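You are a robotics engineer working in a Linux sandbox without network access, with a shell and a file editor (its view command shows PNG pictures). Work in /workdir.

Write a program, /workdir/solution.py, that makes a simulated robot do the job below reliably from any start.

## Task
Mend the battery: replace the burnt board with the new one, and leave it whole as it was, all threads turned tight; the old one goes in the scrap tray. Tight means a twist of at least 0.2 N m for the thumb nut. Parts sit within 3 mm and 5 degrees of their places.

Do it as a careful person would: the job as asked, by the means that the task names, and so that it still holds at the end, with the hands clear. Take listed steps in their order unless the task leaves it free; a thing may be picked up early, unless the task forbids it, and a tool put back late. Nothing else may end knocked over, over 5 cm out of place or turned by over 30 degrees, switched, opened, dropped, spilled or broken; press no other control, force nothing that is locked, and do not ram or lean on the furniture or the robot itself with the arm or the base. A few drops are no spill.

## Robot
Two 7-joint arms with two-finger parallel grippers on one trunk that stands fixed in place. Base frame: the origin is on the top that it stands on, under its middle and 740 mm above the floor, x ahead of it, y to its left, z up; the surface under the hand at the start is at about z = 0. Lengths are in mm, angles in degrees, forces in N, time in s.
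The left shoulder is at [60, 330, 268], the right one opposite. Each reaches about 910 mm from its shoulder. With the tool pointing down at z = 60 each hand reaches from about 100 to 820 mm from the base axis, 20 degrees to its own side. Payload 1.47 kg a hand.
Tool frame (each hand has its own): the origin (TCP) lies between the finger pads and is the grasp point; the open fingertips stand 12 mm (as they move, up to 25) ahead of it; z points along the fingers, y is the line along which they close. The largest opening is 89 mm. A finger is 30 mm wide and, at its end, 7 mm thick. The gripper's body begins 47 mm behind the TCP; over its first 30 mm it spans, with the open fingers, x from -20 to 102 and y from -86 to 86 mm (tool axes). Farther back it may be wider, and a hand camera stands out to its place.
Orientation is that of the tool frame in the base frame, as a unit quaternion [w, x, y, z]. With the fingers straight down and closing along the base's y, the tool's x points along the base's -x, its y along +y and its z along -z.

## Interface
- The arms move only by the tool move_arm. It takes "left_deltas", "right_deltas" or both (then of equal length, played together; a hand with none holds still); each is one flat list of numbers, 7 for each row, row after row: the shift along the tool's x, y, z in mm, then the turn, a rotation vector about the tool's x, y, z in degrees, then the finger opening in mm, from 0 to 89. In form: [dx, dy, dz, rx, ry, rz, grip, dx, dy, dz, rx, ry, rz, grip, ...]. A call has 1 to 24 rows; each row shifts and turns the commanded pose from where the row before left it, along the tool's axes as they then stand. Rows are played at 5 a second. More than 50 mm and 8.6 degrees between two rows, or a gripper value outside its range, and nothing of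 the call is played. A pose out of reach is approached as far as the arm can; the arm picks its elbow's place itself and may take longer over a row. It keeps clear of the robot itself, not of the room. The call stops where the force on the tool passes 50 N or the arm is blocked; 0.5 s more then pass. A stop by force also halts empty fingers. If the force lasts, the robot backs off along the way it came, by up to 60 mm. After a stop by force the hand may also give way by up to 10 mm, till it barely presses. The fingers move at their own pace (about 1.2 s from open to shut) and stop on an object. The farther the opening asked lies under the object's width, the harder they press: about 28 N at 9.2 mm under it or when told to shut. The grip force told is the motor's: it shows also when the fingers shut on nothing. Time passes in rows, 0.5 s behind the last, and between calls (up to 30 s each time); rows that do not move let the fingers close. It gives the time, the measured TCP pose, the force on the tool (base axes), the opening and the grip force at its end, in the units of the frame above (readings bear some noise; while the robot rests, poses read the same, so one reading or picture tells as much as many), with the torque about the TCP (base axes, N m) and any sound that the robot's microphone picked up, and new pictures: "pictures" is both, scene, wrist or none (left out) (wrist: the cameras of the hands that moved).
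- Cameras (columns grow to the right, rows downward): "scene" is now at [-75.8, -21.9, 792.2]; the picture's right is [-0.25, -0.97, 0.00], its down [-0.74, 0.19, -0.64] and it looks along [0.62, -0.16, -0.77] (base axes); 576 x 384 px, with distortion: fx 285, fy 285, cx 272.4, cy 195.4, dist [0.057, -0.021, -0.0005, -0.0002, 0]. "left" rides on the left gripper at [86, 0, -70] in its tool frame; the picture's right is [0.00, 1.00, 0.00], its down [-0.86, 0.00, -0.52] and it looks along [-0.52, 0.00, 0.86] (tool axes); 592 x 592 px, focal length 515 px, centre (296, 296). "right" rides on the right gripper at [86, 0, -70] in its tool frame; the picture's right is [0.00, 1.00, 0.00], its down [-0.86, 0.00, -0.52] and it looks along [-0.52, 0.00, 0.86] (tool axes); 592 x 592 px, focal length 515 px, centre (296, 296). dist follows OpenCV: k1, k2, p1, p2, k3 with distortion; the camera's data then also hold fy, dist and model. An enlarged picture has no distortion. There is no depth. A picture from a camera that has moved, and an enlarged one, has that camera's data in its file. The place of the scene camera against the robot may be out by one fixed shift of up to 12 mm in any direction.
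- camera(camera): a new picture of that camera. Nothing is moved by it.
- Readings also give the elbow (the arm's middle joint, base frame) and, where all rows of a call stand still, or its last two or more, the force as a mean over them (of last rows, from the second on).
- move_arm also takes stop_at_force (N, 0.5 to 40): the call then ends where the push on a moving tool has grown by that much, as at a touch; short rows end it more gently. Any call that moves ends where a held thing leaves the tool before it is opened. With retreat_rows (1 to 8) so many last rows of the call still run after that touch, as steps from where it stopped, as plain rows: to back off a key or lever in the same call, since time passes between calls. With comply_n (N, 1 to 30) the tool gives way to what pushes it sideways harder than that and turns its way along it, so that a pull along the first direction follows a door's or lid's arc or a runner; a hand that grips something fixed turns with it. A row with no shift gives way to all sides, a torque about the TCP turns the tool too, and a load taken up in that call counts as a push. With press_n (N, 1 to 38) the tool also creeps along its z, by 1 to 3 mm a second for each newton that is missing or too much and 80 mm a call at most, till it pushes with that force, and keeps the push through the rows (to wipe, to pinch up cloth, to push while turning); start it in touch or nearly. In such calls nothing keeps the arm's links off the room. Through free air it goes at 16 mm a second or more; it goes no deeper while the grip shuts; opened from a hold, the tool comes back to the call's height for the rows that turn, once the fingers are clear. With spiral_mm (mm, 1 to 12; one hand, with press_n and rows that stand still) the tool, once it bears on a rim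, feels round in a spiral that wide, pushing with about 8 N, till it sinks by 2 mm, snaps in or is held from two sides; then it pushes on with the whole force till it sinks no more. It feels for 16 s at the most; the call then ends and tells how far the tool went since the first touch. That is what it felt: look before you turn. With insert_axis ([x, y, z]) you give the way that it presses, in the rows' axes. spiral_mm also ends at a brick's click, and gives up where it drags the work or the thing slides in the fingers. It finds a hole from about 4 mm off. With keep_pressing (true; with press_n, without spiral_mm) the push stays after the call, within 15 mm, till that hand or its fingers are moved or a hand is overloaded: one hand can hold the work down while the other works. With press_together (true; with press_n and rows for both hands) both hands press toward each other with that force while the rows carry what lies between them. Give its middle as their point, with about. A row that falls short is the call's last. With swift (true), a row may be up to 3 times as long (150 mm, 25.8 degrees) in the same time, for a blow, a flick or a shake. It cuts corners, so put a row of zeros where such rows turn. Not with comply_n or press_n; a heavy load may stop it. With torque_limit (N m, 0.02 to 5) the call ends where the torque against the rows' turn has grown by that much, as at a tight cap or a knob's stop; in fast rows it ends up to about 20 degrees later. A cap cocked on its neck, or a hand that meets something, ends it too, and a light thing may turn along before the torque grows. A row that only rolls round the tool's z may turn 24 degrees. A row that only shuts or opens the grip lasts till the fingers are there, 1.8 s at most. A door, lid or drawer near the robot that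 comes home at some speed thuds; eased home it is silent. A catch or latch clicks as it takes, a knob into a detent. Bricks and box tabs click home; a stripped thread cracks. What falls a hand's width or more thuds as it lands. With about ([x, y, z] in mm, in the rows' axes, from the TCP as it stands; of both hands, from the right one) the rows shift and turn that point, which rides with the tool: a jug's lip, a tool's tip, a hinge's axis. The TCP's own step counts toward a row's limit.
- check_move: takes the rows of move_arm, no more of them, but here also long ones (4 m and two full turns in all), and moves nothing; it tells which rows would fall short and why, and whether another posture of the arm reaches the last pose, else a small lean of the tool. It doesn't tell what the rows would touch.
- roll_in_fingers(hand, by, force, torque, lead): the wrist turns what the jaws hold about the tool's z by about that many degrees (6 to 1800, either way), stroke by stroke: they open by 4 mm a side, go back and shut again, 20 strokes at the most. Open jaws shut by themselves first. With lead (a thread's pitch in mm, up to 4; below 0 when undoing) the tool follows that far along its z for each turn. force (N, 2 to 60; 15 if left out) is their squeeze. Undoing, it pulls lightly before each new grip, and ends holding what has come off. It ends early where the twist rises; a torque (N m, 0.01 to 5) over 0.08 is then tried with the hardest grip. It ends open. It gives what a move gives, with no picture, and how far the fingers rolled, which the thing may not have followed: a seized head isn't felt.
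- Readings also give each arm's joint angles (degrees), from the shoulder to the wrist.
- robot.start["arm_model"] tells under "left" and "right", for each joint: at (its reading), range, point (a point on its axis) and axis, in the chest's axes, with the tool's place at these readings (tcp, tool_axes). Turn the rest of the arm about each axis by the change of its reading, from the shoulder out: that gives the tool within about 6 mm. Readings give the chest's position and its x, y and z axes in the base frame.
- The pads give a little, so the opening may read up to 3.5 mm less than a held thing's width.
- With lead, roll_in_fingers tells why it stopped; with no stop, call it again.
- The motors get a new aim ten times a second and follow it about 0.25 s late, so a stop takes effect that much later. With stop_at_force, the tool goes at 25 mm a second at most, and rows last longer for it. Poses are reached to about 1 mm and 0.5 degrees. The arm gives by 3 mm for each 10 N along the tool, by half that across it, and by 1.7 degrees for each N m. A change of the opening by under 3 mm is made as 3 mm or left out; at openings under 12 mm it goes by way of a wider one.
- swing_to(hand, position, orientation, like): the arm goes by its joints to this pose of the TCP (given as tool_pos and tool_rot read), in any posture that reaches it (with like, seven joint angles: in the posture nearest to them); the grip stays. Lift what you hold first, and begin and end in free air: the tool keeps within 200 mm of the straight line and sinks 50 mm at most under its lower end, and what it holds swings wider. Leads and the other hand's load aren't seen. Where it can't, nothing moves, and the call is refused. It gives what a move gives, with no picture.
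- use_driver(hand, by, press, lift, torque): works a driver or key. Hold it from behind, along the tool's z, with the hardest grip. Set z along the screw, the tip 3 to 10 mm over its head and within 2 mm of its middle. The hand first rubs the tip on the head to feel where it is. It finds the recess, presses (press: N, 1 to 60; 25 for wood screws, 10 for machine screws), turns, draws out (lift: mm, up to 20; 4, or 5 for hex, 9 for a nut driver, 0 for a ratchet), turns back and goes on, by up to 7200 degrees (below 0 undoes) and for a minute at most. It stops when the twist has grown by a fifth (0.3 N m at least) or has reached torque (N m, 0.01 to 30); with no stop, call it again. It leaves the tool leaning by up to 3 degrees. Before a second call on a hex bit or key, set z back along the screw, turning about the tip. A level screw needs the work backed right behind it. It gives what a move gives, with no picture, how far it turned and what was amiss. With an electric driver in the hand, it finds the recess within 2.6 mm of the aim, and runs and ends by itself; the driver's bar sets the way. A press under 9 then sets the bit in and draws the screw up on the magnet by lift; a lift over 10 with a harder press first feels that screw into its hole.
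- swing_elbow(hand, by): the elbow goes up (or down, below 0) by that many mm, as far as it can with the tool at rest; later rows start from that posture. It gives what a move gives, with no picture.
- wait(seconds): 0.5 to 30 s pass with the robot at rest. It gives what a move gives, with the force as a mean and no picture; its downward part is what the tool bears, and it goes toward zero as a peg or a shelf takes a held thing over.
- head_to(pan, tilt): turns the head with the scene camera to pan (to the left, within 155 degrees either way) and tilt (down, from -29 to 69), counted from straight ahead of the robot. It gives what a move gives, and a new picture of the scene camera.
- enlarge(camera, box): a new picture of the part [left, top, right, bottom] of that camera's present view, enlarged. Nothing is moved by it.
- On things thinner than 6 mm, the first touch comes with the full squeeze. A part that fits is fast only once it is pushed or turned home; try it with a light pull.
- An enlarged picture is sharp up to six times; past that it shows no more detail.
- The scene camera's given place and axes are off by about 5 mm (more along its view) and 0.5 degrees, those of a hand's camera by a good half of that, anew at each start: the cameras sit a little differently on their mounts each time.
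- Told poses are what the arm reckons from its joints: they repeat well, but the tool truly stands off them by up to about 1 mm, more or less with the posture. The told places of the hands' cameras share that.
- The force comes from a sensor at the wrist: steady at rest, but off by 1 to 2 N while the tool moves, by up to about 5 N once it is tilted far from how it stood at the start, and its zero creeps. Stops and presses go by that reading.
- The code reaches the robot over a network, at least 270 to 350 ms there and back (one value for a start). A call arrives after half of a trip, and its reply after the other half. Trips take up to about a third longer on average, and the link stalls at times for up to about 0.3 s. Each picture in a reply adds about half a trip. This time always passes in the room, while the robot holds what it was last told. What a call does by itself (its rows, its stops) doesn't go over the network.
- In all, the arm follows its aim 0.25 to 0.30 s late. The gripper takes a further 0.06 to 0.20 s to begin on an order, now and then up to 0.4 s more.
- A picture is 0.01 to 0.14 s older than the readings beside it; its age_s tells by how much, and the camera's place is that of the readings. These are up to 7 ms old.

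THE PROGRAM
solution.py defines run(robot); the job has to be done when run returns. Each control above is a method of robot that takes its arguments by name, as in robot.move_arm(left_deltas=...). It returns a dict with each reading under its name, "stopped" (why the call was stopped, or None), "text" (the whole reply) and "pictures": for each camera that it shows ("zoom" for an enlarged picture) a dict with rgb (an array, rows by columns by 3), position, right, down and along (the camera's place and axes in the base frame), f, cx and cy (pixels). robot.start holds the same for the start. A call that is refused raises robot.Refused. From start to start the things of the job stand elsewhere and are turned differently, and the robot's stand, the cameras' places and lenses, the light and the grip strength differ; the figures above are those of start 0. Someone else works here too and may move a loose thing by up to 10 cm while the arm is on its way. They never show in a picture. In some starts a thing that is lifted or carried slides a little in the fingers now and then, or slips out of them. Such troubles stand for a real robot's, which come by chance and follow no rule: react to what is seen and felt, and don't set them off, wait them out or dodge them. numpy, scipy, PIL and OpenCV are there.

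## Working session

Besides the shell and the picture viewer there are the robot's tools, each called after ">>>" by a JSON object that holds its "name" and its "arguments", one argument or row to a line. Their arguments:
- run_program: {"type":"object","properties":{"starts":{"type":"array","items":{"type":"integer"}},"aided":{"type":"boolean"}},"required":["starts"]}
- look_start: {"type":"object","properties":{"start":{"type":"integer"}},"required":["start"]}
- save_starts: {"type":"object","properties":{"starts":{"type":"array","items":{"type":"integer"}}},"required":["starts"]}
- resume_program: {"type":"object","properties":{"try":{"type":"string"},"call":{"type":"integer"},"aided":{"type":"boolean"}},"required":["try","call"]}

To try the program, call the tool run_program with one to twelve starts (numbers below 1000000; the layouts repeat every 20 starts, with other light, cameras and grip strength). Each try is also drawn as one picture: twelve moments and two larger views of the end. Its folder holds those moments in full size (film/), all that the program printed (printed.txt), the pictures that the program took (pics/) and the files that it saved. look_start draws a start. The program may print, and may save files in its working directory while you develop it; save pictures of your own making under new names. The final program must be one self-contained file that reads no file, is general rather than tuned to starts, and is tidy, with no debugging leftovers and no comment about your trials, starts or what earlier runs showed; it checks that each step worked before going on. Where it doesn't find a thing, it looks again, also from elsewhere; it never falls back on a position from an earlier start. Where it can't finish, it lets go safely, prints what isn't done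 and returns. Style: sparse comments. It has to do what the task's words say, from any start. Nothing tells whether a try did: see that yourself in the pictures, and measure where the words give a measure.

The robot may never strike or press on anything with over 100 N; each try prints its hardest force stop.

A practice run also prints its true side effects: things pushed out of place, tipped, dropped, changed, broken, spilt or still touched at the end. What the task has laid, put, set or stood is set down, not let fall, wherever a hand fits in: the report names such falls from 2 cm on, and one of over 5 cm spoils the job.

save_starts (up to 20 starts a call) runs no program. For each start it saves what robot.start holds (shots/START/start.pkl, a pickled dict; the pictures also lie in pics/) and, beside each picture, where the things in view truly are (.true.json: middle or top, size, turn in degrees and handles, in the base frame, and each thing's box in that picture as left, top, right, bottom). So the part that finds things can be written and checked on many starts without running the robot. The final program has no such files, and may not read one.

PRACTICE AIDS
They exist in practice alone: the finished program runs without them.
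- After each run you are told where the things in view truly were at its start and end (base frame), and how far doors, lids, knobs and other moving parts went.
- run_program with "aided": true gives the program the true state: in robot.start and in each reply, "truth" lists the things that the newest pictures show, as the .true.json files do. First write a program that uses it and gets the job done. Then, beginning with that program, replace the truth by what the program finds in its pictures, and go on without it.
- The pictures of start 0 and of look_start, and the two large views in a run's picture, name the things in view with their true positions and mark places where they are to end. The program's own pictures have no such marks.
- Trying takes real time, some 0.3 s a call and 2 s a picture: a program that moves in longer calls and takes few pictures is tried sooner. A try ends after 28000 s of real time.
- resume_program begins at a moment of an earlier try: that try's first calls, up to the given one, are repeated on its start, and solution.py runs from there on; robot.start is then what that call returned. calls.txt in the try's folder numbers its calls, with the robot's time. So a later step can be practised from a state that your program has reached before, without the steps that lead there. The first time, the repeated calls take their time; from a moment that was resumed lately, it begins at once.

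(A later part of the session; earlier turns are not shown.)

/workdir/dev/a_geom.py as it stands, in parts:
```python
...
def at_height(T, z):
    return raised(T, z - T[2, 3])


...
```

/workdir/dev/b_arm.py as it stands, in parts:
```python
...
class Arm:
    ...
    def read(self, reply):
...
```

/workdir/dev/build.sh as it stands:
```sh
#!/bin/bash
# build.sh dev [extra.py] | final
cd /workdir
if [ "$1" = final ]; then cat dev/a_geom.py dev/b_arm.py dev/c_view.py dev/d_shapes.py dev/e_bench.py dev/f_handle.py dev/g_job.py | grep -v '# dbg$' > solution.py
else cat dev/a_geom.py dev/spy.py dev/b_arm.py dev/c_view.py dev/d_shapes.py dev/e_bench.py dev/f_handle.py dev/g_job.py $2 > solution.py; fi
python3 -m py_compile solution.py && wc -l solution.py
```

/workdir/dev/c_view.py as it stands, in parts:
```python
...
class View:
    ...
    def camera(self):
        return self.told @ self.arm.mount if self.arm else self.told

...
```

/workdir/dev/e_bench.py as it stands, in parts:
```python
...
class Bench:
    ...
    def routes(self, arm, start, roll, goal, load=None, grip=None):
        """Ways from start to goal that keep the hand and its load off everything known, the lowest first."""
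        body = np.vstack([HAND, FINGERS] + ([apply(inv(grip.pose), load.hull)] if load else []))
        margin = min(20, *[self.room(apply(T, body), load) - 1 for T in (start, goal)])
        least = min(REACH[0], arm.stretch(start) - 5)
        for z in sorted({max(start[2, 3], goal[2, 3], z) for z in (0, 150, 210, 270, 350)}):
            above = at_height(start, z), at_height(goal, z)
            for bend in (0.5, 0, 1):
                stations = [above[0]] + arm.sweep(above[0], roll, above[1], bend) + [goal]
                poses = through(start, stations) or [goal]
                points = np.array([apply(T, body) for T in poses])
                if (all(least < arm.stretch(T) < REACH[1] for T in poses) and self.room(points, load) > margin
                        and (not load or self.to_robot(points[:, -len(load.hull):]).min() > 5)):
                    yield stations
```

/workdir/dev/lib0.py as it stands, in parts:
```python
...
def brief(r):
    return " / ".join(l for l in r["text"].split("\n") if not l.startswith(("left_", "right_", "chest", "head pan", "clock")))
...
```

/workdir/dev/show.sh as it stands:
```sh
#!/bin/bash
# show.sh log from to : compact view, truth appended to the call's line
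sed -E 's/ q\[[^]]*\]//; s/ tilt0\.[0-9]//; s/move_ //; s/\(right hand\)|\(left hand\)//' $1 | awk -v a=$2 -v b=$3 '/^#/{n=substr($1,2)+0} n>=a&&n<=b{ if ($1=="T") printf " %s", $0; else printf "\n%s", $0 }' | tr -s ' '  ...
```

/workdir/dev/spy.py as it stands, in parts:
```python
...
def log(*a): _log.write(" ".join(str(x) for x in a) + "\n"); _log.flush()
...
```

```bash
        for x, z, roll in ((10, 290, 110), (-50, 180, 105), (110, 180, 35), (-30, 180, -35), (90, 180, -105),
                           (30, 220, -70), (30, 220, 0), (30, 220, 70)):
            if len(views) < 5 and self.travel(arm, arm.posed(apply(pack.pose, (x, 0, z)), roll * side)):
                views.append(arm.look())
        if len(views) < 4:
            return False
        T, _ = search(CLOSED_PACK, views[:1], pack.pose[:2, 3], 60, 0.0, 2.5)
        T, _ = fit(CLOSED_PACK, views[:1], T, (8, 8, 4, 1, 1, 3), (16, 10, 6))
        T, agree = fit(CLOSED_PACK, views, flat(*T[:2, 3], 0, yaw_of(T)), (8, 8, 0.3, 0.05, 0.05, 3),
                       (30, 20, 12, 7, 4, 3), (4, 4, 4, 0.7, 0.7, 0.7))
        log("   calibrated", arm.side, show(T), "%.2f" % agree, arm.mount[:3, 3], turn_of(arm.mount))  # dbg
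        if agree < 0.6:
            arm.mount = np.eye(4)
            return False
        pack.pose = flat(*T[:3, 3], yaw_of(T))
        self.lay_out_pack()
        self.bench.map(views)
        return True

    # ---- thumb nuts

    def over_stud(self, arm, x, z, roll):
        return arm.posed(apply(self.bench.pack.pose, (x, 0, z)), roll)

    def stud_strain(self, arm, x):
        return min(20, self.bench.strain(arm, self.over_stud(arm, x, NUT_GRIP_Z, 0)))

    def choose_stroke(self, nut, x):
        """Go above a stud with the arm that suits it, and choose the widest stroke that its wrist can make."""
        for arm in sorted(nut.fitters, key=lambda arm: self.stud_strain(arm, x) + CHANGE_COST * (arm is not self.active)):
            self.use(arm)
            arm.opening = 60.0
            for low, rows in ((-120, 10), (-150, 10), (-90, 10), (-95, 8), (-145, 6), (0, 6), (-70, 6)):
                rolls = low + ROLL_STEP * np.arange(rows + 1)
                stroke = [self.over_stud(arm, x, NUT_GRIP_Z, roll) for roll in rolls[::-1]]
                if (min(self.bench.room(apply(T, HAND)) for T in stroke) > 15
                        and self.travel(arm, raised(stroke[0], HOVER), stroke)):
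                    nut.fitters, self.rolls[x] = [arm], rolls
                    return arm, rolls
        raise Trouble("there is no room to turn a thumb nut")

    def unscrew(self, nut, x):
        arm, rolls = self.choose_stroke(nut, x)
        self.check_pack(arm.look(), PACK._replace(rims=PACK.rims + shifted(NUT.rims, (x, 0, HATCH_TOP))))
        arm.opening = NUT_OPEN
        arm.follow([self.over_stud(arm, x, NUT_GRIP_Z + 22, rolls[-1])])
        if arm.feel(self.over_stud(arm, x, NUT_GRIP_Z, rolls[-1]), 4, 8):
            raise Trouble("the fingers don't get round a thumb nut")
        lead, zero, z = PITCH * np.ptp(rolls) / 360, arm.force[2], NUT_GRIP_Z
        for stroke in range(int(14 * PITCH / lead)):
            poses = [self.over_stud(arm, x, z, roll) for roll in rolls]
            back = poses[:1] + poses if stroke else []
            openings = [arm.opening] + [NUT_OPEN] * len(poses) if stroke else []
            openings += [NUT_SHUT if stroke > 1 else 0.0] * (len(poses) + 1)
            stopped = arm.play(back + poses[::-1] + [raised(poses[0], 2.6)], openings)
            if stopped or abs(arm.gap - NUT_WIDTH) > 2.5:
                raise Trouble("a thumb nut can't be turned")
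            z = min(z + lead, NUT_GRIP_Z + 6.5)
            if arm.force[2] - zero > -2.5 and not arm.feel(raised(arm.aim, 8), 2, 5):
                arm.held, arm.grip = nut, NUT_GRIPS[0]
                nut.pose = arm.tool @ inv(arm.grip.pose)
                return
        raise Trouble("a thumb nut doesn't come off")

    def remove_nut(self, nut, x):
        self.unscrew(nut, x)
        self.carry(nut)

    def fit_nut(self, nut, x):
        goals = [Goal(0, self.bench.pack, flat(x, 0, THREAD_START, yaw)) for yaw in range(0, 360, 30)]
        self.carry(nut, goals, partial(self.screw_on, x))

    def start_thread(self, arm, x):
        """Set the held nut on its stud and turn it until the thread holds it."""
        nut, pack, rolls = arm.held, self.bench.pack, self.rolls[x]
        yaw = yaw_of(self.over_stud(arm, x, NUT_GRIP_Z, rolls[0])) - yaw_of(arm.grip.pose) - yaw_of(pack.pose)
        goal = self.bring_over(arm, [Goal(0, pack, flat(x, 0, THREAD_START, yaw))])
        if goal is None:
            return False
        for count, shift in enumerate(NUDGES[:1] + NUDGES):
            place = goal.pose @ pose(apply(flat(0, 0, 0, yaw_of(arm.grip.pose)), shift))
            arm.follow([raised(place @ arm.grip.pose, 9)])
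            if count < 2 or count % 3 == 0:
                self.check_grip(arm, arm.look())
                arm.follow([raised(place @ arm.grip.pose, 7)])
            zero = arm.force[2]
            arm.feel(raised(place @ arm.grip.pose, -2), 1.0)
            height = nut.pose[2, 3] - pack.pose[2, 3]
            log("   nut", shift, "height %.2f" % height)  # dbg
            if height < THREAD_START + 1.5 and self.first_turn(arm, at_height(place, nut.pose[2, 3] - 0.8), x, zero):
                return True
        arm.follow([raised(arm.aim, 50)])
        return False

    def first_turn(self, arm, place, x, zero):
        """One stroke from the start of the thread, undone again unless a light pull shows that it holds."""
        turns, first = np.arange(0, np.ptp(self.rolls[x]), 8.2), arm.present_roll()
        helix = [place @ flat(0, 0, -PITCH * turn / 360, -turn) @ arm.grip.pose for turn in turns]
        if not arm.play(helix, torque_limit=0.15):
            arm.play([raised(helix[-1], 3.4)] * 3)
            holds = arm.force[2] - zero < -2.5
            arm.play(helix[-1:])
            if holds:
                return True
        arm.play(helix[:np.searchsorted(turns, arm.present_roll() - first) + 1][::-1])
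        return False

    def screw_on(self, x, arm, goals):
        nut, rolls = arm.held, self.rolls[x]
        if not self.start_thread(arm, x):
            return False
        arm.held = None
        arm.fingers(NUT_OPEN)
        lead, z = PITCH * np.ptp(rolls) / 360, NUT_GRIP_Z + 4.5
        arm.follow([self.over_stud(arm, x, z, rolls[-1])])
        for stroke in range(int(10 * PITCH / lead)):
            poses = [self.over_stud(arm, x, z, roll) for roll in rolls]
            arm.play(poses[::-1] + poses[:1], [NUT_OPEN] * len(poses) + [NUT_SHUT])
            if abs(arm.gap - NUT_WIDTH) > 2.5:
                arm.fingers(NUT_OPEN)
                arm.follow([raised(arm.aim, HOVER)])
                raise Missing(nut)
            if arm.play(poses[1:], torque_limit=0.15):
                break
            z = max(z - lead, NUT_GRIP_Z)
        log("   strokes", stroke + 2, "turns", (stroke + 2) * lead)  # dbg
        self.tighten(arm, x)
        arm.follow([raised(arm.aim, 45)])
        nut.pose = self.bench.pack.pose @ flat(x, 0, HATCH_TOP, 0)
        if not self.seated(nut, arm.look()):
            raise Trouble("a thumb nut is tight but doesn't sit on the hatch")
        return True

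    def tighten(self, arm, x):
        """Turn on in small steps with the hardest grip until the wrist feels the twist that is asked."""
        rolls = self.rolls[x]
        for _ in range(5):
            arm.fingers(NUT_OPEN)
            first = np.clip(arm.present_roll() - 20, rolls[0], rolls[-1] - 60)
            arm.follow([self.over_stud(arm, x, NUT_GRIP_Z, first)])
            zero, twists = arm.twist, []
            arm.fingers(0.0)
            for roll in first + np.arange(4, 60, 4):
                arm.play([self.over_stud(arm, x, NUT_GRIP_Z, roll)])
                twists.append(arm.twist - zero)
            arm.fingers(NUT_OPEN)
            log("   twists", np.array(twists))  # dbg
            if max(twists) >= TIGHT:
                return
        raise Trouble("a thumb nut doesn't get tight")

    def seated(self, nut, view):
        T, agree = fit(NUT, [view], nut.pose, (0.2, 0.2, 4, 0.2, 0.2, 0.01), (16, 10, 6, 3))
        log("   seated", (inv(nut.pose) @ T)[:3, 3], "%.2f" % agree)  # dbg
        return agree > 0.4 and apart(nut.pose, T)[0] < 2.5

    def inspect(self):
        arm, pack = self.active, self.bench.pack
        arm.opening = WIDE
        if self.travel(arm, arm.posed(apply(pack.pose, (BAY_X, 0, 290)), np.clip(arm.present_roll(), -110, 110))):
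            _, agree = fit(CLOSED_PACK, [arm.look()], pack.pose, LEVEL)
            log("   closed", "%.2f" % agree)  # dbg
            if agree < 0.5:
                raise Trouble("the pack doesn't look whole")

    def withdraw(self):
        """Set down whatever is held and take the hands clear."""
        for arm in self.arms:
            with contextlib.suppress(Trouble, self.robot.Refused):
                if arm.held and not self.put(arm, self.bench.spots(arm.held)) and arm.held:
                    arm.feel(at_height(arm.aim, 20), 3)
                    self.let_go(arm)
            with contextlib.suppress(Trouble, self.robot.Refused):
                if not arm.held:
                    arm.fingers(max(arm.gap + 7, arm.opening) if arm.gap < 80 else WIDE)
                    arm.follow([at_height(arm.aim, max(arm.aim[2, 3], 250))])


def run(robot):
    robot = Spy(robot)  # dbg
    job = Job(robot)
    steps = job.steps()
    for done, (name, step) in enumerate(steps):
        log("==", name)  # dbg
        try:
            step()
        except (Trouble, robot.Refused) as trouble:
            log(traceback.format_exc())  # dbg
            print(f"Stopped: {trouble}. Not done: " + "; ".join(name for name, _ in steps[done:]) + ".")
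            break
    else:
        print("The new board is in, the pack is closed with both nuts tight, and the burnt board is in the tray.")
    job.withdraw()
E
git init -q 2>/dev/null; rm dev/f_job.py; sed -i 's#dev/f_job.py#dev/f_handle.py dev/g_job.py#g' dev/build.sh
cat > dev/fake.py <<'E'
"""offline planner check from truth + start pictures"""
import sys,pickle,os,time
os.chdir('/workdir/tmp'); exec(compile(open('/workdir/solution.py').read(),'/workdir/solution.py','exec'))
sys.path.insert(0,'/workdir/dev'); from table import truth
for i in map(int,sys.argv[1:]):
    class R:
        start=pickle.load(open(f'/workdir/shots/{i}/start.pkl','rb')); Refused=KeyError
    log=lambda *a: None
    j=Job(R); b=j.bench; th=truth(i); t0=time.time()
    th.setdefault('new board',dict(centre=(230,520),yaw=20)); th.setdefault('scrap tray',dict(centre=(250,-420),yaw=-90)); th.setdefault('leaflet',dict(centre=(730,205),yaw=0))
    for t,n in ((b.pack,'scooter pack'),(b.tray,'scrap tray'),(b.new,'new board'),(b.leaflet,'leaflet')): t.pose=flat(*th[n]['centre'][:2],0,th[n]['yaw'])
    p=R.start['pictures']; b.map([View(p[a.side],a) for a in j.arms]+[View(p['scene'])]); j.lay_out_pack()
    loc=apply(inv(b.pack.pose),GROUND); b.free|=(b.to_things(GROUND)>10)&(b.to_robot(GROUND)>0)&(norm(loc)<330)&(loc[...,1]>-330)
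    for t in b.things: t.fitters=j.arms
    st=np.array([[j.stud_strain(a,x) for x in STUDS_X] for a in j.arms]); j.active=j.arms[int(np.argmin(st.sum(1)))]
    print('S%d back %.0f'%(i,b.back),st.ravel(),j.active.side)
    def rep(thing,goals):
        n=0
        for ws in j.choices(thing,goals):
            for w in ws[:40]:
                a=w.arm; f=thing.pose@w.grip.pose; l=w.goal.pose@w.grip.pose; n+=1
                r=next(b.routes(a,raised(f,LIFT),a.roll(f),backed(l,HOVER),thing,w.grip),None)
                if r: break
            else: continue
            break
        else: print('    NO WAY',thing.name); return
        if thing in (b.old,b.new) or n>1 or w.cost>4: print('    ',thing.name,a.side,'%.1f'%w.cost,'grip %.0f/%.0f'%(yaw_of(w.grip.pose),tilt_of(w.grip.pose)*np.sign(w.grip.pose[2,0])),show(w.goal.pose),'roll %.0f %.0f stretch %.0f %.0f'%(a.roll(f),a.roll(l),a.stretch(f),a.stretch(l)),'z',int(r[1][2,3]),'n',n,'' if w.goals is goals else 'RELAY')
        thing.pose=w.goal.pose; j.active=a
        if w.goals is not goals: rep(thing,goals)
    for t in b.nuts+[b.hatch]: rep(t,b.spots(t))
    print('     aside',*[(inv(b.pack.pose)@t.pose)[:2,3].round() for t in b.nuts+[b.hatch]])
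    rep(b.old,j.scrap_goals()); rep(b.new,[Goal(0,b.pack,j.seat)]); rep(b.hatch,[Goal(0,b.pack,j.lid)])
E
dev/build.sh dev; time python3 dev/fake.py $(seq 0 19) 2>&1 | cut -c1-150
```

```text
1309 solution.py
S0 back 440 [0.   0.46 0.   0.  ] right
     aside [   0. -120.] [  80. -120.] [  40. -220.]
     burnt board right 7.3 grip 0/35 (873.0 -109.0 4.0|27.0 0.0) roll 43 -18 stretch 397 640 z 137 n 1 
     new board right 0.2 grip 0/0 (570.0 -40.0 50.0|0.0 0.0) roll 4 30 stretch 271 514 z 148 n 1 
S1 back 460 [0.83 0.   0.4  0.  ] right
     hatch left 4.9 grip 0/0 (340.0 340.0 0.0|-30.0 0.0) roll 16 32 stretch 298 205 z 210 n 1 
     aside [170. 120.] [ 10. 100.] [-330.  180.]
     burnt board left 2.2 grip 90/0 (226.0 -312.0 4.0|-69.0 0.0) roll -74 -96 stretch 294 587 z 133 n 1 
     new board right 3.2 grip 90/0 (160.0 -20.0 50.0|-90.0 0.0) roll 4 72 stretch 510 256 z 148 n 1 
S2 back 450 [0. 0. 0. 0.] left
     aside [-120.  120.] [-220.   20.] [-200.  200.]
     burnt board right 1.2 grip 180/0 (327.0 -346.0 4.0|-123.0 0.0) roll -38 -60 stretch 258 192 z 133 n 1 
     new board right 3.1 grip -90/0 (260.0 -70.0 50.0|-90.0 0.0) roll 82 -128 stretch 511 258 z 148 n 1 
S3 back 460 [0. 0. 0. 0.] left
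     aside [-60. 120.] [-140.  120.] [-240.  140.]
     burnt board left 2.2 grip 0/15 (223.0 -388.0 4.0|-104.0 0.0) roll 31 30 stretch 317 604 z 136 n 1 
     new board right 2.8 grip 0/0 (260.0 -70.0 50.0|-90.0 0.0) roll 34 142 stretch 499 259 z 148 n 1 
S4 back 470 [0. 0. 0. 0.] left
     aside [110. 120.] [-210.   60.] [-310.   80.]
     burnt board left 0.2 grip 0/0 (268.0 -262.0 4.0|-79.0 0.0) roll 30 8 stretch 332 552 z 133 n 1 
     new board left 8.7 grip 90/-25 (260.0 -20.0 50.0|-90.0 0.0) roll -21 -53 stretch 152 398 z 145 n 1 
S5 back 470 [0.   0.45 0.   0.  ] right
     aside [   0. -120.] [ -80. -120.] [  80. -200.]
     burnt board right 8.8 grip 0/35 (861.9 -118.7 4.0|-9.0 0.0) roll 43 35 stretch 397 635 z 137 n 1 
     new board right 0.2 grip 0/0 (570.0 -40.0 50.0|0.0 0.0) roll -8 30 stretch 241 514 z 148 n 1 
S6 back 460 [0. 0. 0. 0.] left
     aside [   0. -120.] [  80. -120.] [ -80. -200.]
     burnt board left 0.2 grip 180/0 (250.0 99.0 4.0|-146.0 0.0) roll -32 -85 stretch 480 223 z 133 n 1 
     new board left 7.0 grip -90/35 (530.0 40.0 50.0|180.0 0.0) roll -48 -127 stretch 623 574 z 140 n 1 
S7 back 460 [0.   0.   0.   0.31] left
     aside [-210.   60.] [  30. -120.] [-310.  100.]
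     burnt board left 3.1 grip 0/0 (225.5 -342.1 4.0|-96.0 0.0) roll 24 20 stretch 420 616 z 133 n 1 
     new board right 1.6 grip 0/0 (260.0 -120.0 50.0|-90.0 0.0) roll -59 136 stretch 409 222 z 148 n 1 
S8 back 450 [0. 0. 0. 0.] left
     aside [-140.  120.] [-100.  200.] [-220.  220.]
     burnt board left 0.2 grip 0/0 (252.0 -303.0 4.0|-108.0 0.0) roll 27 35 stretch 376 586 z 133 n 1 
     new board left 2.9 grip 90/0 (260.0 -70.0 50.0|-90.0 0.0) roll -96 -63 stretch 179 376 z 148 n 1 
S9 back 450 [0.   0.47 0.   0.  ] right
     aside [   0. -120.] [ -80. -120.] [  40. -220.]
     burnt board right 2.9 grip 0/15 (806.0 -163.0 4.0|32.0 0.0) roll 33 -22 stretch 457 629 z 136 n 1 
     new board left 1.2 grip 0/0 (570.0 -40.0 50.0|0.0 0.0) roll 82 -36 stretch 451 557 z 148 n 1 
S10 back 450 [0.   0.47 0.   0.  ] right
     aside [   0. -120.] [ -80. -120.] [  80. -200.]
     burnt board right 7.7 grip 0/35 (856.3 -110.9 4.0|-4.0 0.0) roll 43 29 stretch 397 628 z 137 n 1 
     new board left 1.2 grip 0/0 (570.0 -40.0 50.0|0.0 0.0) roll 82 -36 stretch 350 557 z 148 n 1 
S11 back 460 [20.  0.  0.  0.] right
     aside [220.  60.] [300.  40.] [340. 140.]
     burnt board right 1.3 grip 180/0 (164.0 -11.0 4.0|-116.0 0.0) roll -20 8 stretch 522 260 z 133 n 1 
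     new board left 3.5 grip -0/-15 (260.0 230.0 50.0|-90.0 0.0) roll 23 54 stretch 242 196 z 149 n 1 
S12 back 470 [0. 0. 0. 0.] left
     aside [-120.  120.] [-220.   20.] [-200.  200.]
     burnt board left 2.2 grip 90/0 (204.0 -313.0 4.0|-110.0 0.0) roll -63 -57 stretch 376 583 z 133 n 1 
     new board left 8.3 grip -90/25 (260.0 -70.0 50.0|-90.0 0.0) roll 128 123 stretch 173 435 z 145 n 1 
S13 back 460 [0. 0. 0. 0.] left
     aside [-180.  120.] [ 180. -100.] [-280.  160.]
     burnt board left 0.2 grip 0/0 (272.0 -278.0 4.0|-69.0 0.0) roll 34 -2 stretch 290 568 z 133 n 1 
     new board right 1.2 grip 180/0 (260.0 30.0 50.0|-90.0 0.0) roll 8 -29 stretch 565 341 z 148 n 1 
S14 back 450 [0. 0. 0. 0.] left
     aside [-160.  120.] [ 180. -100.] [-260.  100.]
     burnt board left 0.2 grip 0/0 (250.0 -250.0 4.0|-82.0 0.0) roll 34 10 stretch 290 534 z 133 n 1 
     new board right 4.6 grip -90/0 (260.0 30.0 50.0|-90.0 0.0) roll 96 -119 stretch 553 341 z 148 n 1 
S15 back 460 [0. 0. 0. 0.] left
     aside [-220.   20.] [-200.  100.] [-300.  140.]
     burnt board left 0.7 grip 0/0 (260.0 -329.0 4.0|-99.0 0.0) roll 27 26 stretch 376 613 z 133 n 1 
     new board right 4.0 grip 180/0 (260.0 -70.0 50.0|-90.0 0.0) roll 51 -38 stretch 473 258 z 148 n 1 
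S16 back 450 [0.   0.46 0.   0.  ] right
     aside [  20. -120.] [-80. 120.] [ 100. -200.]
     burnt board right 5.6 grip 0/25 (818.0 -111.6 4.0|-1.0 0.0) roll 37 22 stretch 424 617 z 137 n 1 
     new board right 1.6 grip 180/0 (570.0 -40.0 50.0|0.0 0.0) roll -7 -150 stretch 340 514 z 148 n 1 
S17 back 480 [0.  0.  0.  1.8] left
     aside [-220.   20.] [-200. -100.] [-360.  140.]
     burnt board left 3.3 grip 0/25 (250.0 -420.0 4.0|-90.0 0.0) roll 28 18 stretch 370 601 z 137 n 1 
     new board right 1.3 grip 0/0 (260.0 -170.0 50.0|-90.0 0.0) roll 50 129 stretch 489 189 z 148 n 1 
S18 back 450 [0.65 0.   0.   0.  ] right
     aside [220.  20.] [  20. -120.] [360.  80.]
     burnt board right 0.7 grip 180/0 (152.0 -72.0 4.0|-86.0 0.0) roll -23 -24 stretch 430 198 z 133 n 1 
     new board left 5.1 grip 180/-15 (260.0 130.0 50.0|-90.0 0.0) roll -5 -125 stretch 185 170 z 149 n 1 
S19 back 470 [0. 0. 0. 0.] left
     aside [-200.  100.] [220. -80.] [-300.  160.]
     burnt board left 0.2 grip 0/0 (262.0 -259.0 4.0|-123.0 0.0) roll 34 52 stretch 290 547 z 133 n 1 
     new board right 1.2 grip 180/0 (260.0 30.0 50.0|-90.0 0.0) roll -27 -29 stretch 603 341 z 148 n 1 
real	1m59.434s
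user	1m57.941s
sys	0m1.483s
```

>>> {"name": "run_program", "arguments": {
  "starts": [3],
  "aided": true
}}

```text
start 3: the program ran to its end; ended at 324 s after 124 calls; force stops 0; side effects: none; picture: runs/014_start3/film.png
truly, at the start (base frame, mm): new board middle [197.0, 228.0, 8.0], turned 42.0 degrees; service hatch middle [260.0, -70.0, 79.0], turned -90.0 degrees; thumb nut middle [260.0, 0.0, 79.0], turned -90.0 degrees; thumb nut middle [260.0, -140.0, 79.0], turned -90.0 degrees; scrap top [223.0, -388.0, 4.0], turned -104.0 degrees; leaflet middle [554.0, -131.0, 133.0], turned -102.0 degrees; scooter pack middle [260.0, -40.0, 44.0], turned -90.0 degrees; scrap tray middle [223.0, -388.0, 15.0], turned -104.0 degrees
truly, at the end (base frame, mm): new board middle [197.0, 228.0, 8.0], turned 42.0 degrees; service hatch middle [381.0, 201.0, 11.0], turned 0.0 degrees; thumb nut middle [381.0, 21.0, 8.0], turned -48.0 degrees; thumb nut middle [379.0, 101.0, 8.0], turned -15.0 degrees; burnt board middle [259.0, -71.0, 58.0], turned -90.0 degrees; scrap top [223.0, -388.0, 4.0], turned -104.0 degrees; scooter pack middle [259.0, -41.0, 44.0], turned -90.0 degrees; leaflet middle [554.0, -131.0, 133.0], turned -102.0 degrees
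Stopped: the right arm can't be taken out of the way. Not done: put the burnt board in the scrap tray; fit the new board; fit the hatch; screw a thumb nut on tight; screw a thumb nut on tight; check the closed pack.
```

```bash
cd /workdir; grep -v "^#[0-9]* \(check . ok\|move_\)" runs/014_start3/log.txt | grep -v "^      T" | cut -c1-220; echo; dev/show.sh runs/014_start3/log.txt 100 124 230
```

```text
== find the things
#1 head_ R {'pan': 0.0, 'tilt': 58.9283419391537} t1 n0 g p[461.9,-312.0,270.1] yaw180.0 tilt0.0 q[70,-29,-56,123,-25,75,-155] F[0.0,-0.2,-0.1] Mz0.00 gap88.9/0 
   spot pack 0.97 (252.0 -56.0 0.0|-89.9 0.0)
   spot leaflet 0.90 (556.0 -144.0 0.0|-100.5 0.0)
   spot scrap tray 0.69 (220.0 -400.0 0.0|76.4 0.0)
   spot new board 0.87 (190.3 212.3 0.0|38.2 0.0)
#16 head_ R {'pan': 17.700427788667195, 'tilt': 57.686339714287506} t28 n0 g p[461.8,-311.7,370.0] yaw180.0 tilt0.0 q[71,-27,-52,107,-21,90,-157] F[-0.2,-0.4,-0.2] Mz-0.01 gap88.9/0 
   spot scrap tray 0.69 (220.0 -400.0 0.0|76.4 0.0)
   back 467.19494347014427
== measure the pack
   calibrated left (260.2 -39.9 -0.0|-90.0 0.0) 0.90 [-1.38 -1.45 -8.98] [-0.16 -0.12  0.04]
   calibrated right (259.8 -41.0 -0.0|-90.0 0.1) 0.87 [ 1.94  1.8  -3.02] [ 0.12  0.19 -0.07]
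== take off a thumb nut
   pack (259.7 -41.0 -0.1|-90.0 0.1) 0.80
   in hand thumb nut [-1.46 -0.72  0.85] [ 0.45 -0.09  0.  ] 0.85 1 (378.9 18.9 70.4|0.0 0.5)
   put thumb nut [0. 0. 0.] height 0.16
   sight thumb nut 0.15689432277653026 like 1.00 (382.6 19.9 2.0|0.0 1.5) 0.92
   seen thumb nut 0.88 (381.1 20.0 0.0|0.0 0.0)
== take off a thumb nut
   pack (259.3 -41.6 -0.4|-89.8 0.1) 0.92
   in hand thumb nut [-0.85 -0.82  1.12] [-0.32 -0.57 -0.  ] 0.86 1 (378.8 99.0 71.5|0.3 0.9)
   put thumb nut [0. 0. 0.] height 0.32
   sight thumb nut 0.3247625281014592 like 1.00 (381.8 100.6 3.5|-0.0 2.2) 0.96
   seen thumb nut 0.90 (379.3 100.5 0.1|-0.0 0.0)
== take off the hatch
   way hatch right 1.9 grip 180/0 (380.0 200.0 0.0|0.2 0.0) rolls -38 -121 stretch 263 543 z 153
   sight hatch 67.98907217950935 like 0.92 (259.3 -71.5 68.2|90.1 0.1) 0.98
   seen hatch 0.98 (259.3 -71.5 68.2|90.1 0.0)
   in hand hatch [1.   1.04 0.27] [-0.6   0.1   0.16] 0.96 1 (379.4 198.4 70.1|0.0 0.8)
   put hatch [0. 0. 0.] height 0.48
   sight hatch 0.47950769929436277 like 0.92 (380.6 200.2 0.1|-0.0 0.1) 0.99
   seen hatch 0.99 (380.6 200.2 0.1|-0.0 0.0)
== put the burnt board in the scrap tray
   way burnt board left 3.5 grip 0/15 (220.0 -400.0 4.0|-103.6 0.0) rolls 31 29 stretch 318 614 z 136
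Traceback (most recent call last):
  File "solution.py", line 1302, in run
    step()
    ~~~~^^
  File "solution.py", line 1024, in carry
    way = self.take(thing, final)
  File "solution.py", line 931, in take
    way = self.approach(thing, goals)
  File "solution.py", line 912, in approach
    if self.start_on(thing, way):
       ~~~~~~~~~~~~~^^^^^^^^^^^^
  File "solution.py", line 923, in start_on
    self.use(arm)
    ~~~~~~~~^^^^^
  File "solution.py", line 753, in use
    raise Trouble(f"the {idle.side} arm can't be taken out of the way")
<run_path>.Trouble: the right arm can't be taken out of the way



#100 R t282 n1 g36.0 p[380.9,101.1,26.1] yaw0.5 F[-0.1,-0.4,0.2] Mz0.01 gap36.4/0 T (thumbn,[379,101,8],-15,0)
#101 R t284 n3 g36.0 p[381.3,100.3,96.5] yaw0.5 F[-0.1,0.0,0.0] Mz0.01 gap36.4/0 
#102 R t285 n1 g60.0 p[381.3,100.4,96.2] yaw0.5 F[0.0,-0.2,0.1] Mz0.01 gap60.5/0 
#103 R {'pictures': 'wrist'} t286 n1 g60.0 p[381.3,100.4,96.2] yaw0.5 F[0.0,-0.2,-0.1] Mz0.01 gap60.5/0 
 sight thumb nut 0.3247625281014592 like 1.00 (381.8 100.6 3.5|-0.0 2.2) 0.96
 seen thumb nut 0.90 (379.3 100.5 0.1|-0.0 0.0)
== take off the hatch
 way hatch right 1.9 grip 180/0 (380.0 200.0 0.0|0.2 0.0) rolls -38 -121 stretch 263 543 z 153
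#104 check R ok
#105 R t291 n15 g60.0 p[258.7,-71.4,168.1] yaw89.7 F[0.0,-0.8,0.2] Mz0.01 gap60.5/0 
#106 R {'pictures': 'wrist'} t292 n1 g60.0 p[258.9,-71.3,168.2] yaw89.6 F[-0.1,-0.8,0.3] Mz0.01 gap60.5/0 
 sight hatch 67.98907217950935 like 0.92 (259.3 -71.5 68.2|90.1 0.1) 0.98
 seen hatch 0.98 (259.3 -71.5 68.2|90.1 0.0)
#107 R t293 n2 g28.0 p[258.9,-72.6,134.6] yaw89.6 F[-0.2,-0.4,0.0] Mz0.00 gap28.4/0 
#108 R {'stop_at_force': 8} t296 n9 g28.0 p[258.2,-71.7,98.5] yaw89.6 F[0.2,-0.5,0.3] Mz0.01 gap28.4/0 
#109 R t298 n1 g0.0 p[258.4,-71.6,98.7] yaw89.8 F[1.4,-0.6,0.3] Mz0.09 gap11.9/28 
#110 R {'stop_at_force': 12} t300 n5 g0.0 p[258.7,-71.7,118.7] yaw89.6 F[0.0,-0.4,-0.7] Mz0.00 gap11.9/28 T (service,[259,-71,99],-90,0)
#111 R t301 n2 g0.0 p[258.1,-72.1,153.7] yaw89.6 F[-0.3,-0.4,-0.7] Mz0.01 gap11.9/28 T (service,[258,-71,134],-90,0)
#112 check R ok
#113 R t306 n18 g0.0 p[380.2,199.3,99.9] yaw179.9 F[0.4,-0.4,-0.8] Mz0.00 gap11.9/28 T (service,[379,199,80],0,0)
#114 R {'pictures': 'wrist'} t307 n1 g0.0 p[380.3,199.4,100.3] yaw179.9 F[0.4,-0.4,-0.7] Mz0.00 gap11.9/28 
 in hand hatch [1. 1.04 0.27] [-0.6 0.1 0.16] 0.96 1 (379.4 198.4 70.1|0.0 0.8)
#115 R t308 n3 g0.0 p[381.2,200.4,42.6] yaw179.9 F[0.2,-0.7,-0.5] Mz0.01 gap11.9/28 T (service,[380,200,22],0,0)
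#116 R {'stop_at_force': 4} t312 n10 g0.0 p[381.8,201.0,30.7] yaw179.9 F[0.0,-0.9,0.8] Mz0.04 gap11.9/28 stopped in row 10 : TOUCH T (service,[381,201,11],0,0)
 put hatch [0. 0. 0.] height 0.48
#117 R t313 n1 g28.0 p[380.7,200.6,30.6] yaw179.9 F[0.2,-0.4,-0.3] Mz0.00 gap28.1/0 
#118 R t314 n3 g28.0 p[381.0,201.5,101.1] yaw179.9 F[0.1,-0.4,0.1] Mz0.00 gap28.1/0 
#119 R t316 n1 g60.0 p[381.0,201.4,100.7] yaw179.9 F[0.3,-0.4,0.0] Mz0.00 gap60.1/0 
#120 R {'pictures': 'wrist'} t317 n1 g60.0 p[381.1,201.4,100.7] yaw179.9 F[0.2,-0.3,0.0] Mz0.00 gap60.1/0 
 sight hatch 0.47950769929436277 like 0.92 (380.6 200.2 0.1|-0.0 0.1) 0.99
 seen hatch 0.99 (380.6 200.2 0.1|-0.0 0.0)
== put the burnt board in the scrap tray
 way burnt board left 3.5 grip 0/15 (220.0 -400.0 4.0|-103.6 0.0) rolls 31 29 stretch 318 614 z 136
Traceback (most recent call last):
 File "solution.py", line 1302, in run
 step()
 ~~~~^^
 File "solution.py", line 1024, in carry
 way = self.take(thing, final)
 File "solution.py", line 931, in take
 way = self.approach(thing, goals)
 File "solution.py", line 912, in approach
 if self.start_on(thing, way):
 ~~~~~~~~~~~~~^^^^^^^^^^^^
 File "solution.py", line 923, in start_on
 self.use(arm)
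 ~~~~~~~~^^^^^
 File "solution.py", line 753, in use
 raise Trouble(f"the {idle.side} arm can't be taken out of the way")
<run_path>.Trouble: the right arm can't be taken out of the way

#121 L t320 n1 g89.0 p[204.3,581.2,469.1] yaw-45.0 F[-0.1,0.4,-0.1] Mz-0.01 gap88.9/0 
#122 L t321 n1 g89.0 p[204.3,581.2,469.1] yaw-45.0 F[-0.2,0.5,0.0] Mz-0.01 gap88.9/0 
#123 R t322 n1 g67.1 p[381.1,201.4,100.7] yaw179.9 F[0.1,-0.5,-0.1] Mz0.00 gap67.3/0 
#124 R t324 n5 g67.1 p[381.2,202.1,250.5] yaw179.9 F[0.3,-0.9,0.2] Mz0.00 gap67.3/0 
```

```bash
cd /workdir; cat > dev/sub.py <<'E'
def sub(path, old, new):
    path='/workdir/dev/'+path
    s=open(path).read()
    assert s.count(old)==1,(path,old,s.count(old))
    open(path,'w').write(s.replace(old,new))
E
cat > dev/brief.sh <<'E'
#!/bin/bash
# brief.sh run [from-step-regex] : decisions, failed checks and unexpected stops, each with the last call number
awk '/^#/{n=$1} /^#[0-9]+ check . ok/{next} /^#[0-9]+ check/{print substr($0,1,170); next} /^#/{ if ($0 ~ /stopped|REFUSED|heard|sound|left the/ && $0 !~ /TOUCH|torque_limit/) print substr($0,1,330); next} /^      T/{next} /^   sight/{next} /^    ~|^  File|^Traceback|^$/{next} {print n, substr($0,1,200)}' /workdir/runs/$1*/log.txt | tr -s ' ' | sed -n "/${2:-.}/,\$p"
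E
chmod +x dev/brief.sh; cd dev; python3 - <<'E'
from sub import sub
sub('e_bench.py','''        for z in sorted({max(start[2, 3], goal[2, 3], z) for z in (0, 150, 210, 270, 350)}):
            above = at_height(start, z), at_height(goal, z)
''','''        low, high = sorted((start[2, 3], goal[2, 3]))
        for z in sorted({max(low, z) for z in (min(high, 150), 150, 210, 270, 350, high)}):
            above = [at_height(T, max(z, T[2, 3])) for T in (start, goal)]
''')
E
cd ..; dev/build.sh dev
```

```text
1310 solution.py
```

>>> {"name": "run_program", "arguments": {
  "starts": [3,0],
  "aided": true
}}

```text
start 3: the program ran to its end; ended at 761 s after 355 calls; force stops 0; side effects: none; picture: runs/015_start3/film.png
truly, at the start (base frame, mm): new board middle [197.0, 228.0, 8.0], turned 42.0 degrees; service hatch middle [260.0, -70.0, 79.0], turned -90.0 degrees; thumb nut middle [260.0, 0.0, 79.0], turned -90.0 degrees; thumb nut middle [260.0, -140.0, 79.0], turned -90.0 degrees; scrap top [223.0, -388.0, 4.0], turned -104.0 degrees; leaflet middle [554.0, -131.0, 133.0], turned -102.0 degrees; scooter pack middle [260.0, -40.0, 44.0], turned -90.0 degrees; scrap tray middle [223.0, -388.0, 15.0], turned -104.0 degrees
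truly, at the end (base frame, mm): service hatch middle [260.0, -71.0, 78.0], turned -90.0 degrees; thumb nut middle [260.0, -1.0, 79.0], turned 126.0 degrees; thumb nut middle [260.0, -141.0, 79.0], turned 139.0 degrees; burnt board middle [223.0, -388.0, 12.0], turned -104.0 degrees; scrap top [223.0, -388.0, 4.0], turned -104.0 degrees; scooter pack middle [260.0, -41.0, 44.0], turned -90.0 degrees; leaflet middle [554.0, -131.0, 133.0], turned -102.0 degrees; scrap tray middle [223.0, -388.0, 15.0], turned -104.0 degrees
The new board is in, the pack is closed with both nuts tight, and the burnt board is in the tray.

start 0: the program ran to its end; ended at 48 s after 27 calls; force stops 0; side effects: none; picture: runs/015_start0/film.png
truly, at the start (base frame, mm): new board middle [386.0, -210.0, 8.0], turned 16.0 degrees; service hatch middle [570.0, -40.0, 79.0], turned 0.0 degrees; thumb nut middle [500.0, -40.0, 79.0], turned 0.0 degrees; thumb nut middle [640.0, -40.0, 79.0], turned 0.0 degrees; scrap top [873.0, -109.0, 4.0], turned 27.0 degrees; scooter pack middle [540.0, -40.0, 44.0], turned 0.0 degrees; leaflet middle [661.0, 206.0, 133.0], turned -16.0 degrees
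truly, at the end (base frame, mm): new board middle [386.0, -210.0, 8.0], turned 16.0 degrees; service hatch middle [570.0, -40.0, 79.0], turned 0.0 degrees; thumb nut middle [500.0, -40.0, 79.0], turned 0.0 degrees; thumb nut middle [640.0, -40.0, 79.0], turned 0.0 degrees; scooter pack middle [540.0, -40.0, 44.0], turned 0.0 degrees; leaflet middle [661.0, 206.0, 133.0], turned -16.0 degrees
Stopped: the left arm was stopped (stopped in row 11 (left hand): the arm was blocked (forearm on something outside); the commanded pose is now the measured one). Not done: measure the pack; take off a thumb nut; take off a thumb nut; take off the hatch; put the burnt board in the scrap tray; fit the new board; fit the hatch; screw a thumb nut on tight; screw a thumb nut on tight; check the closed pack.
```

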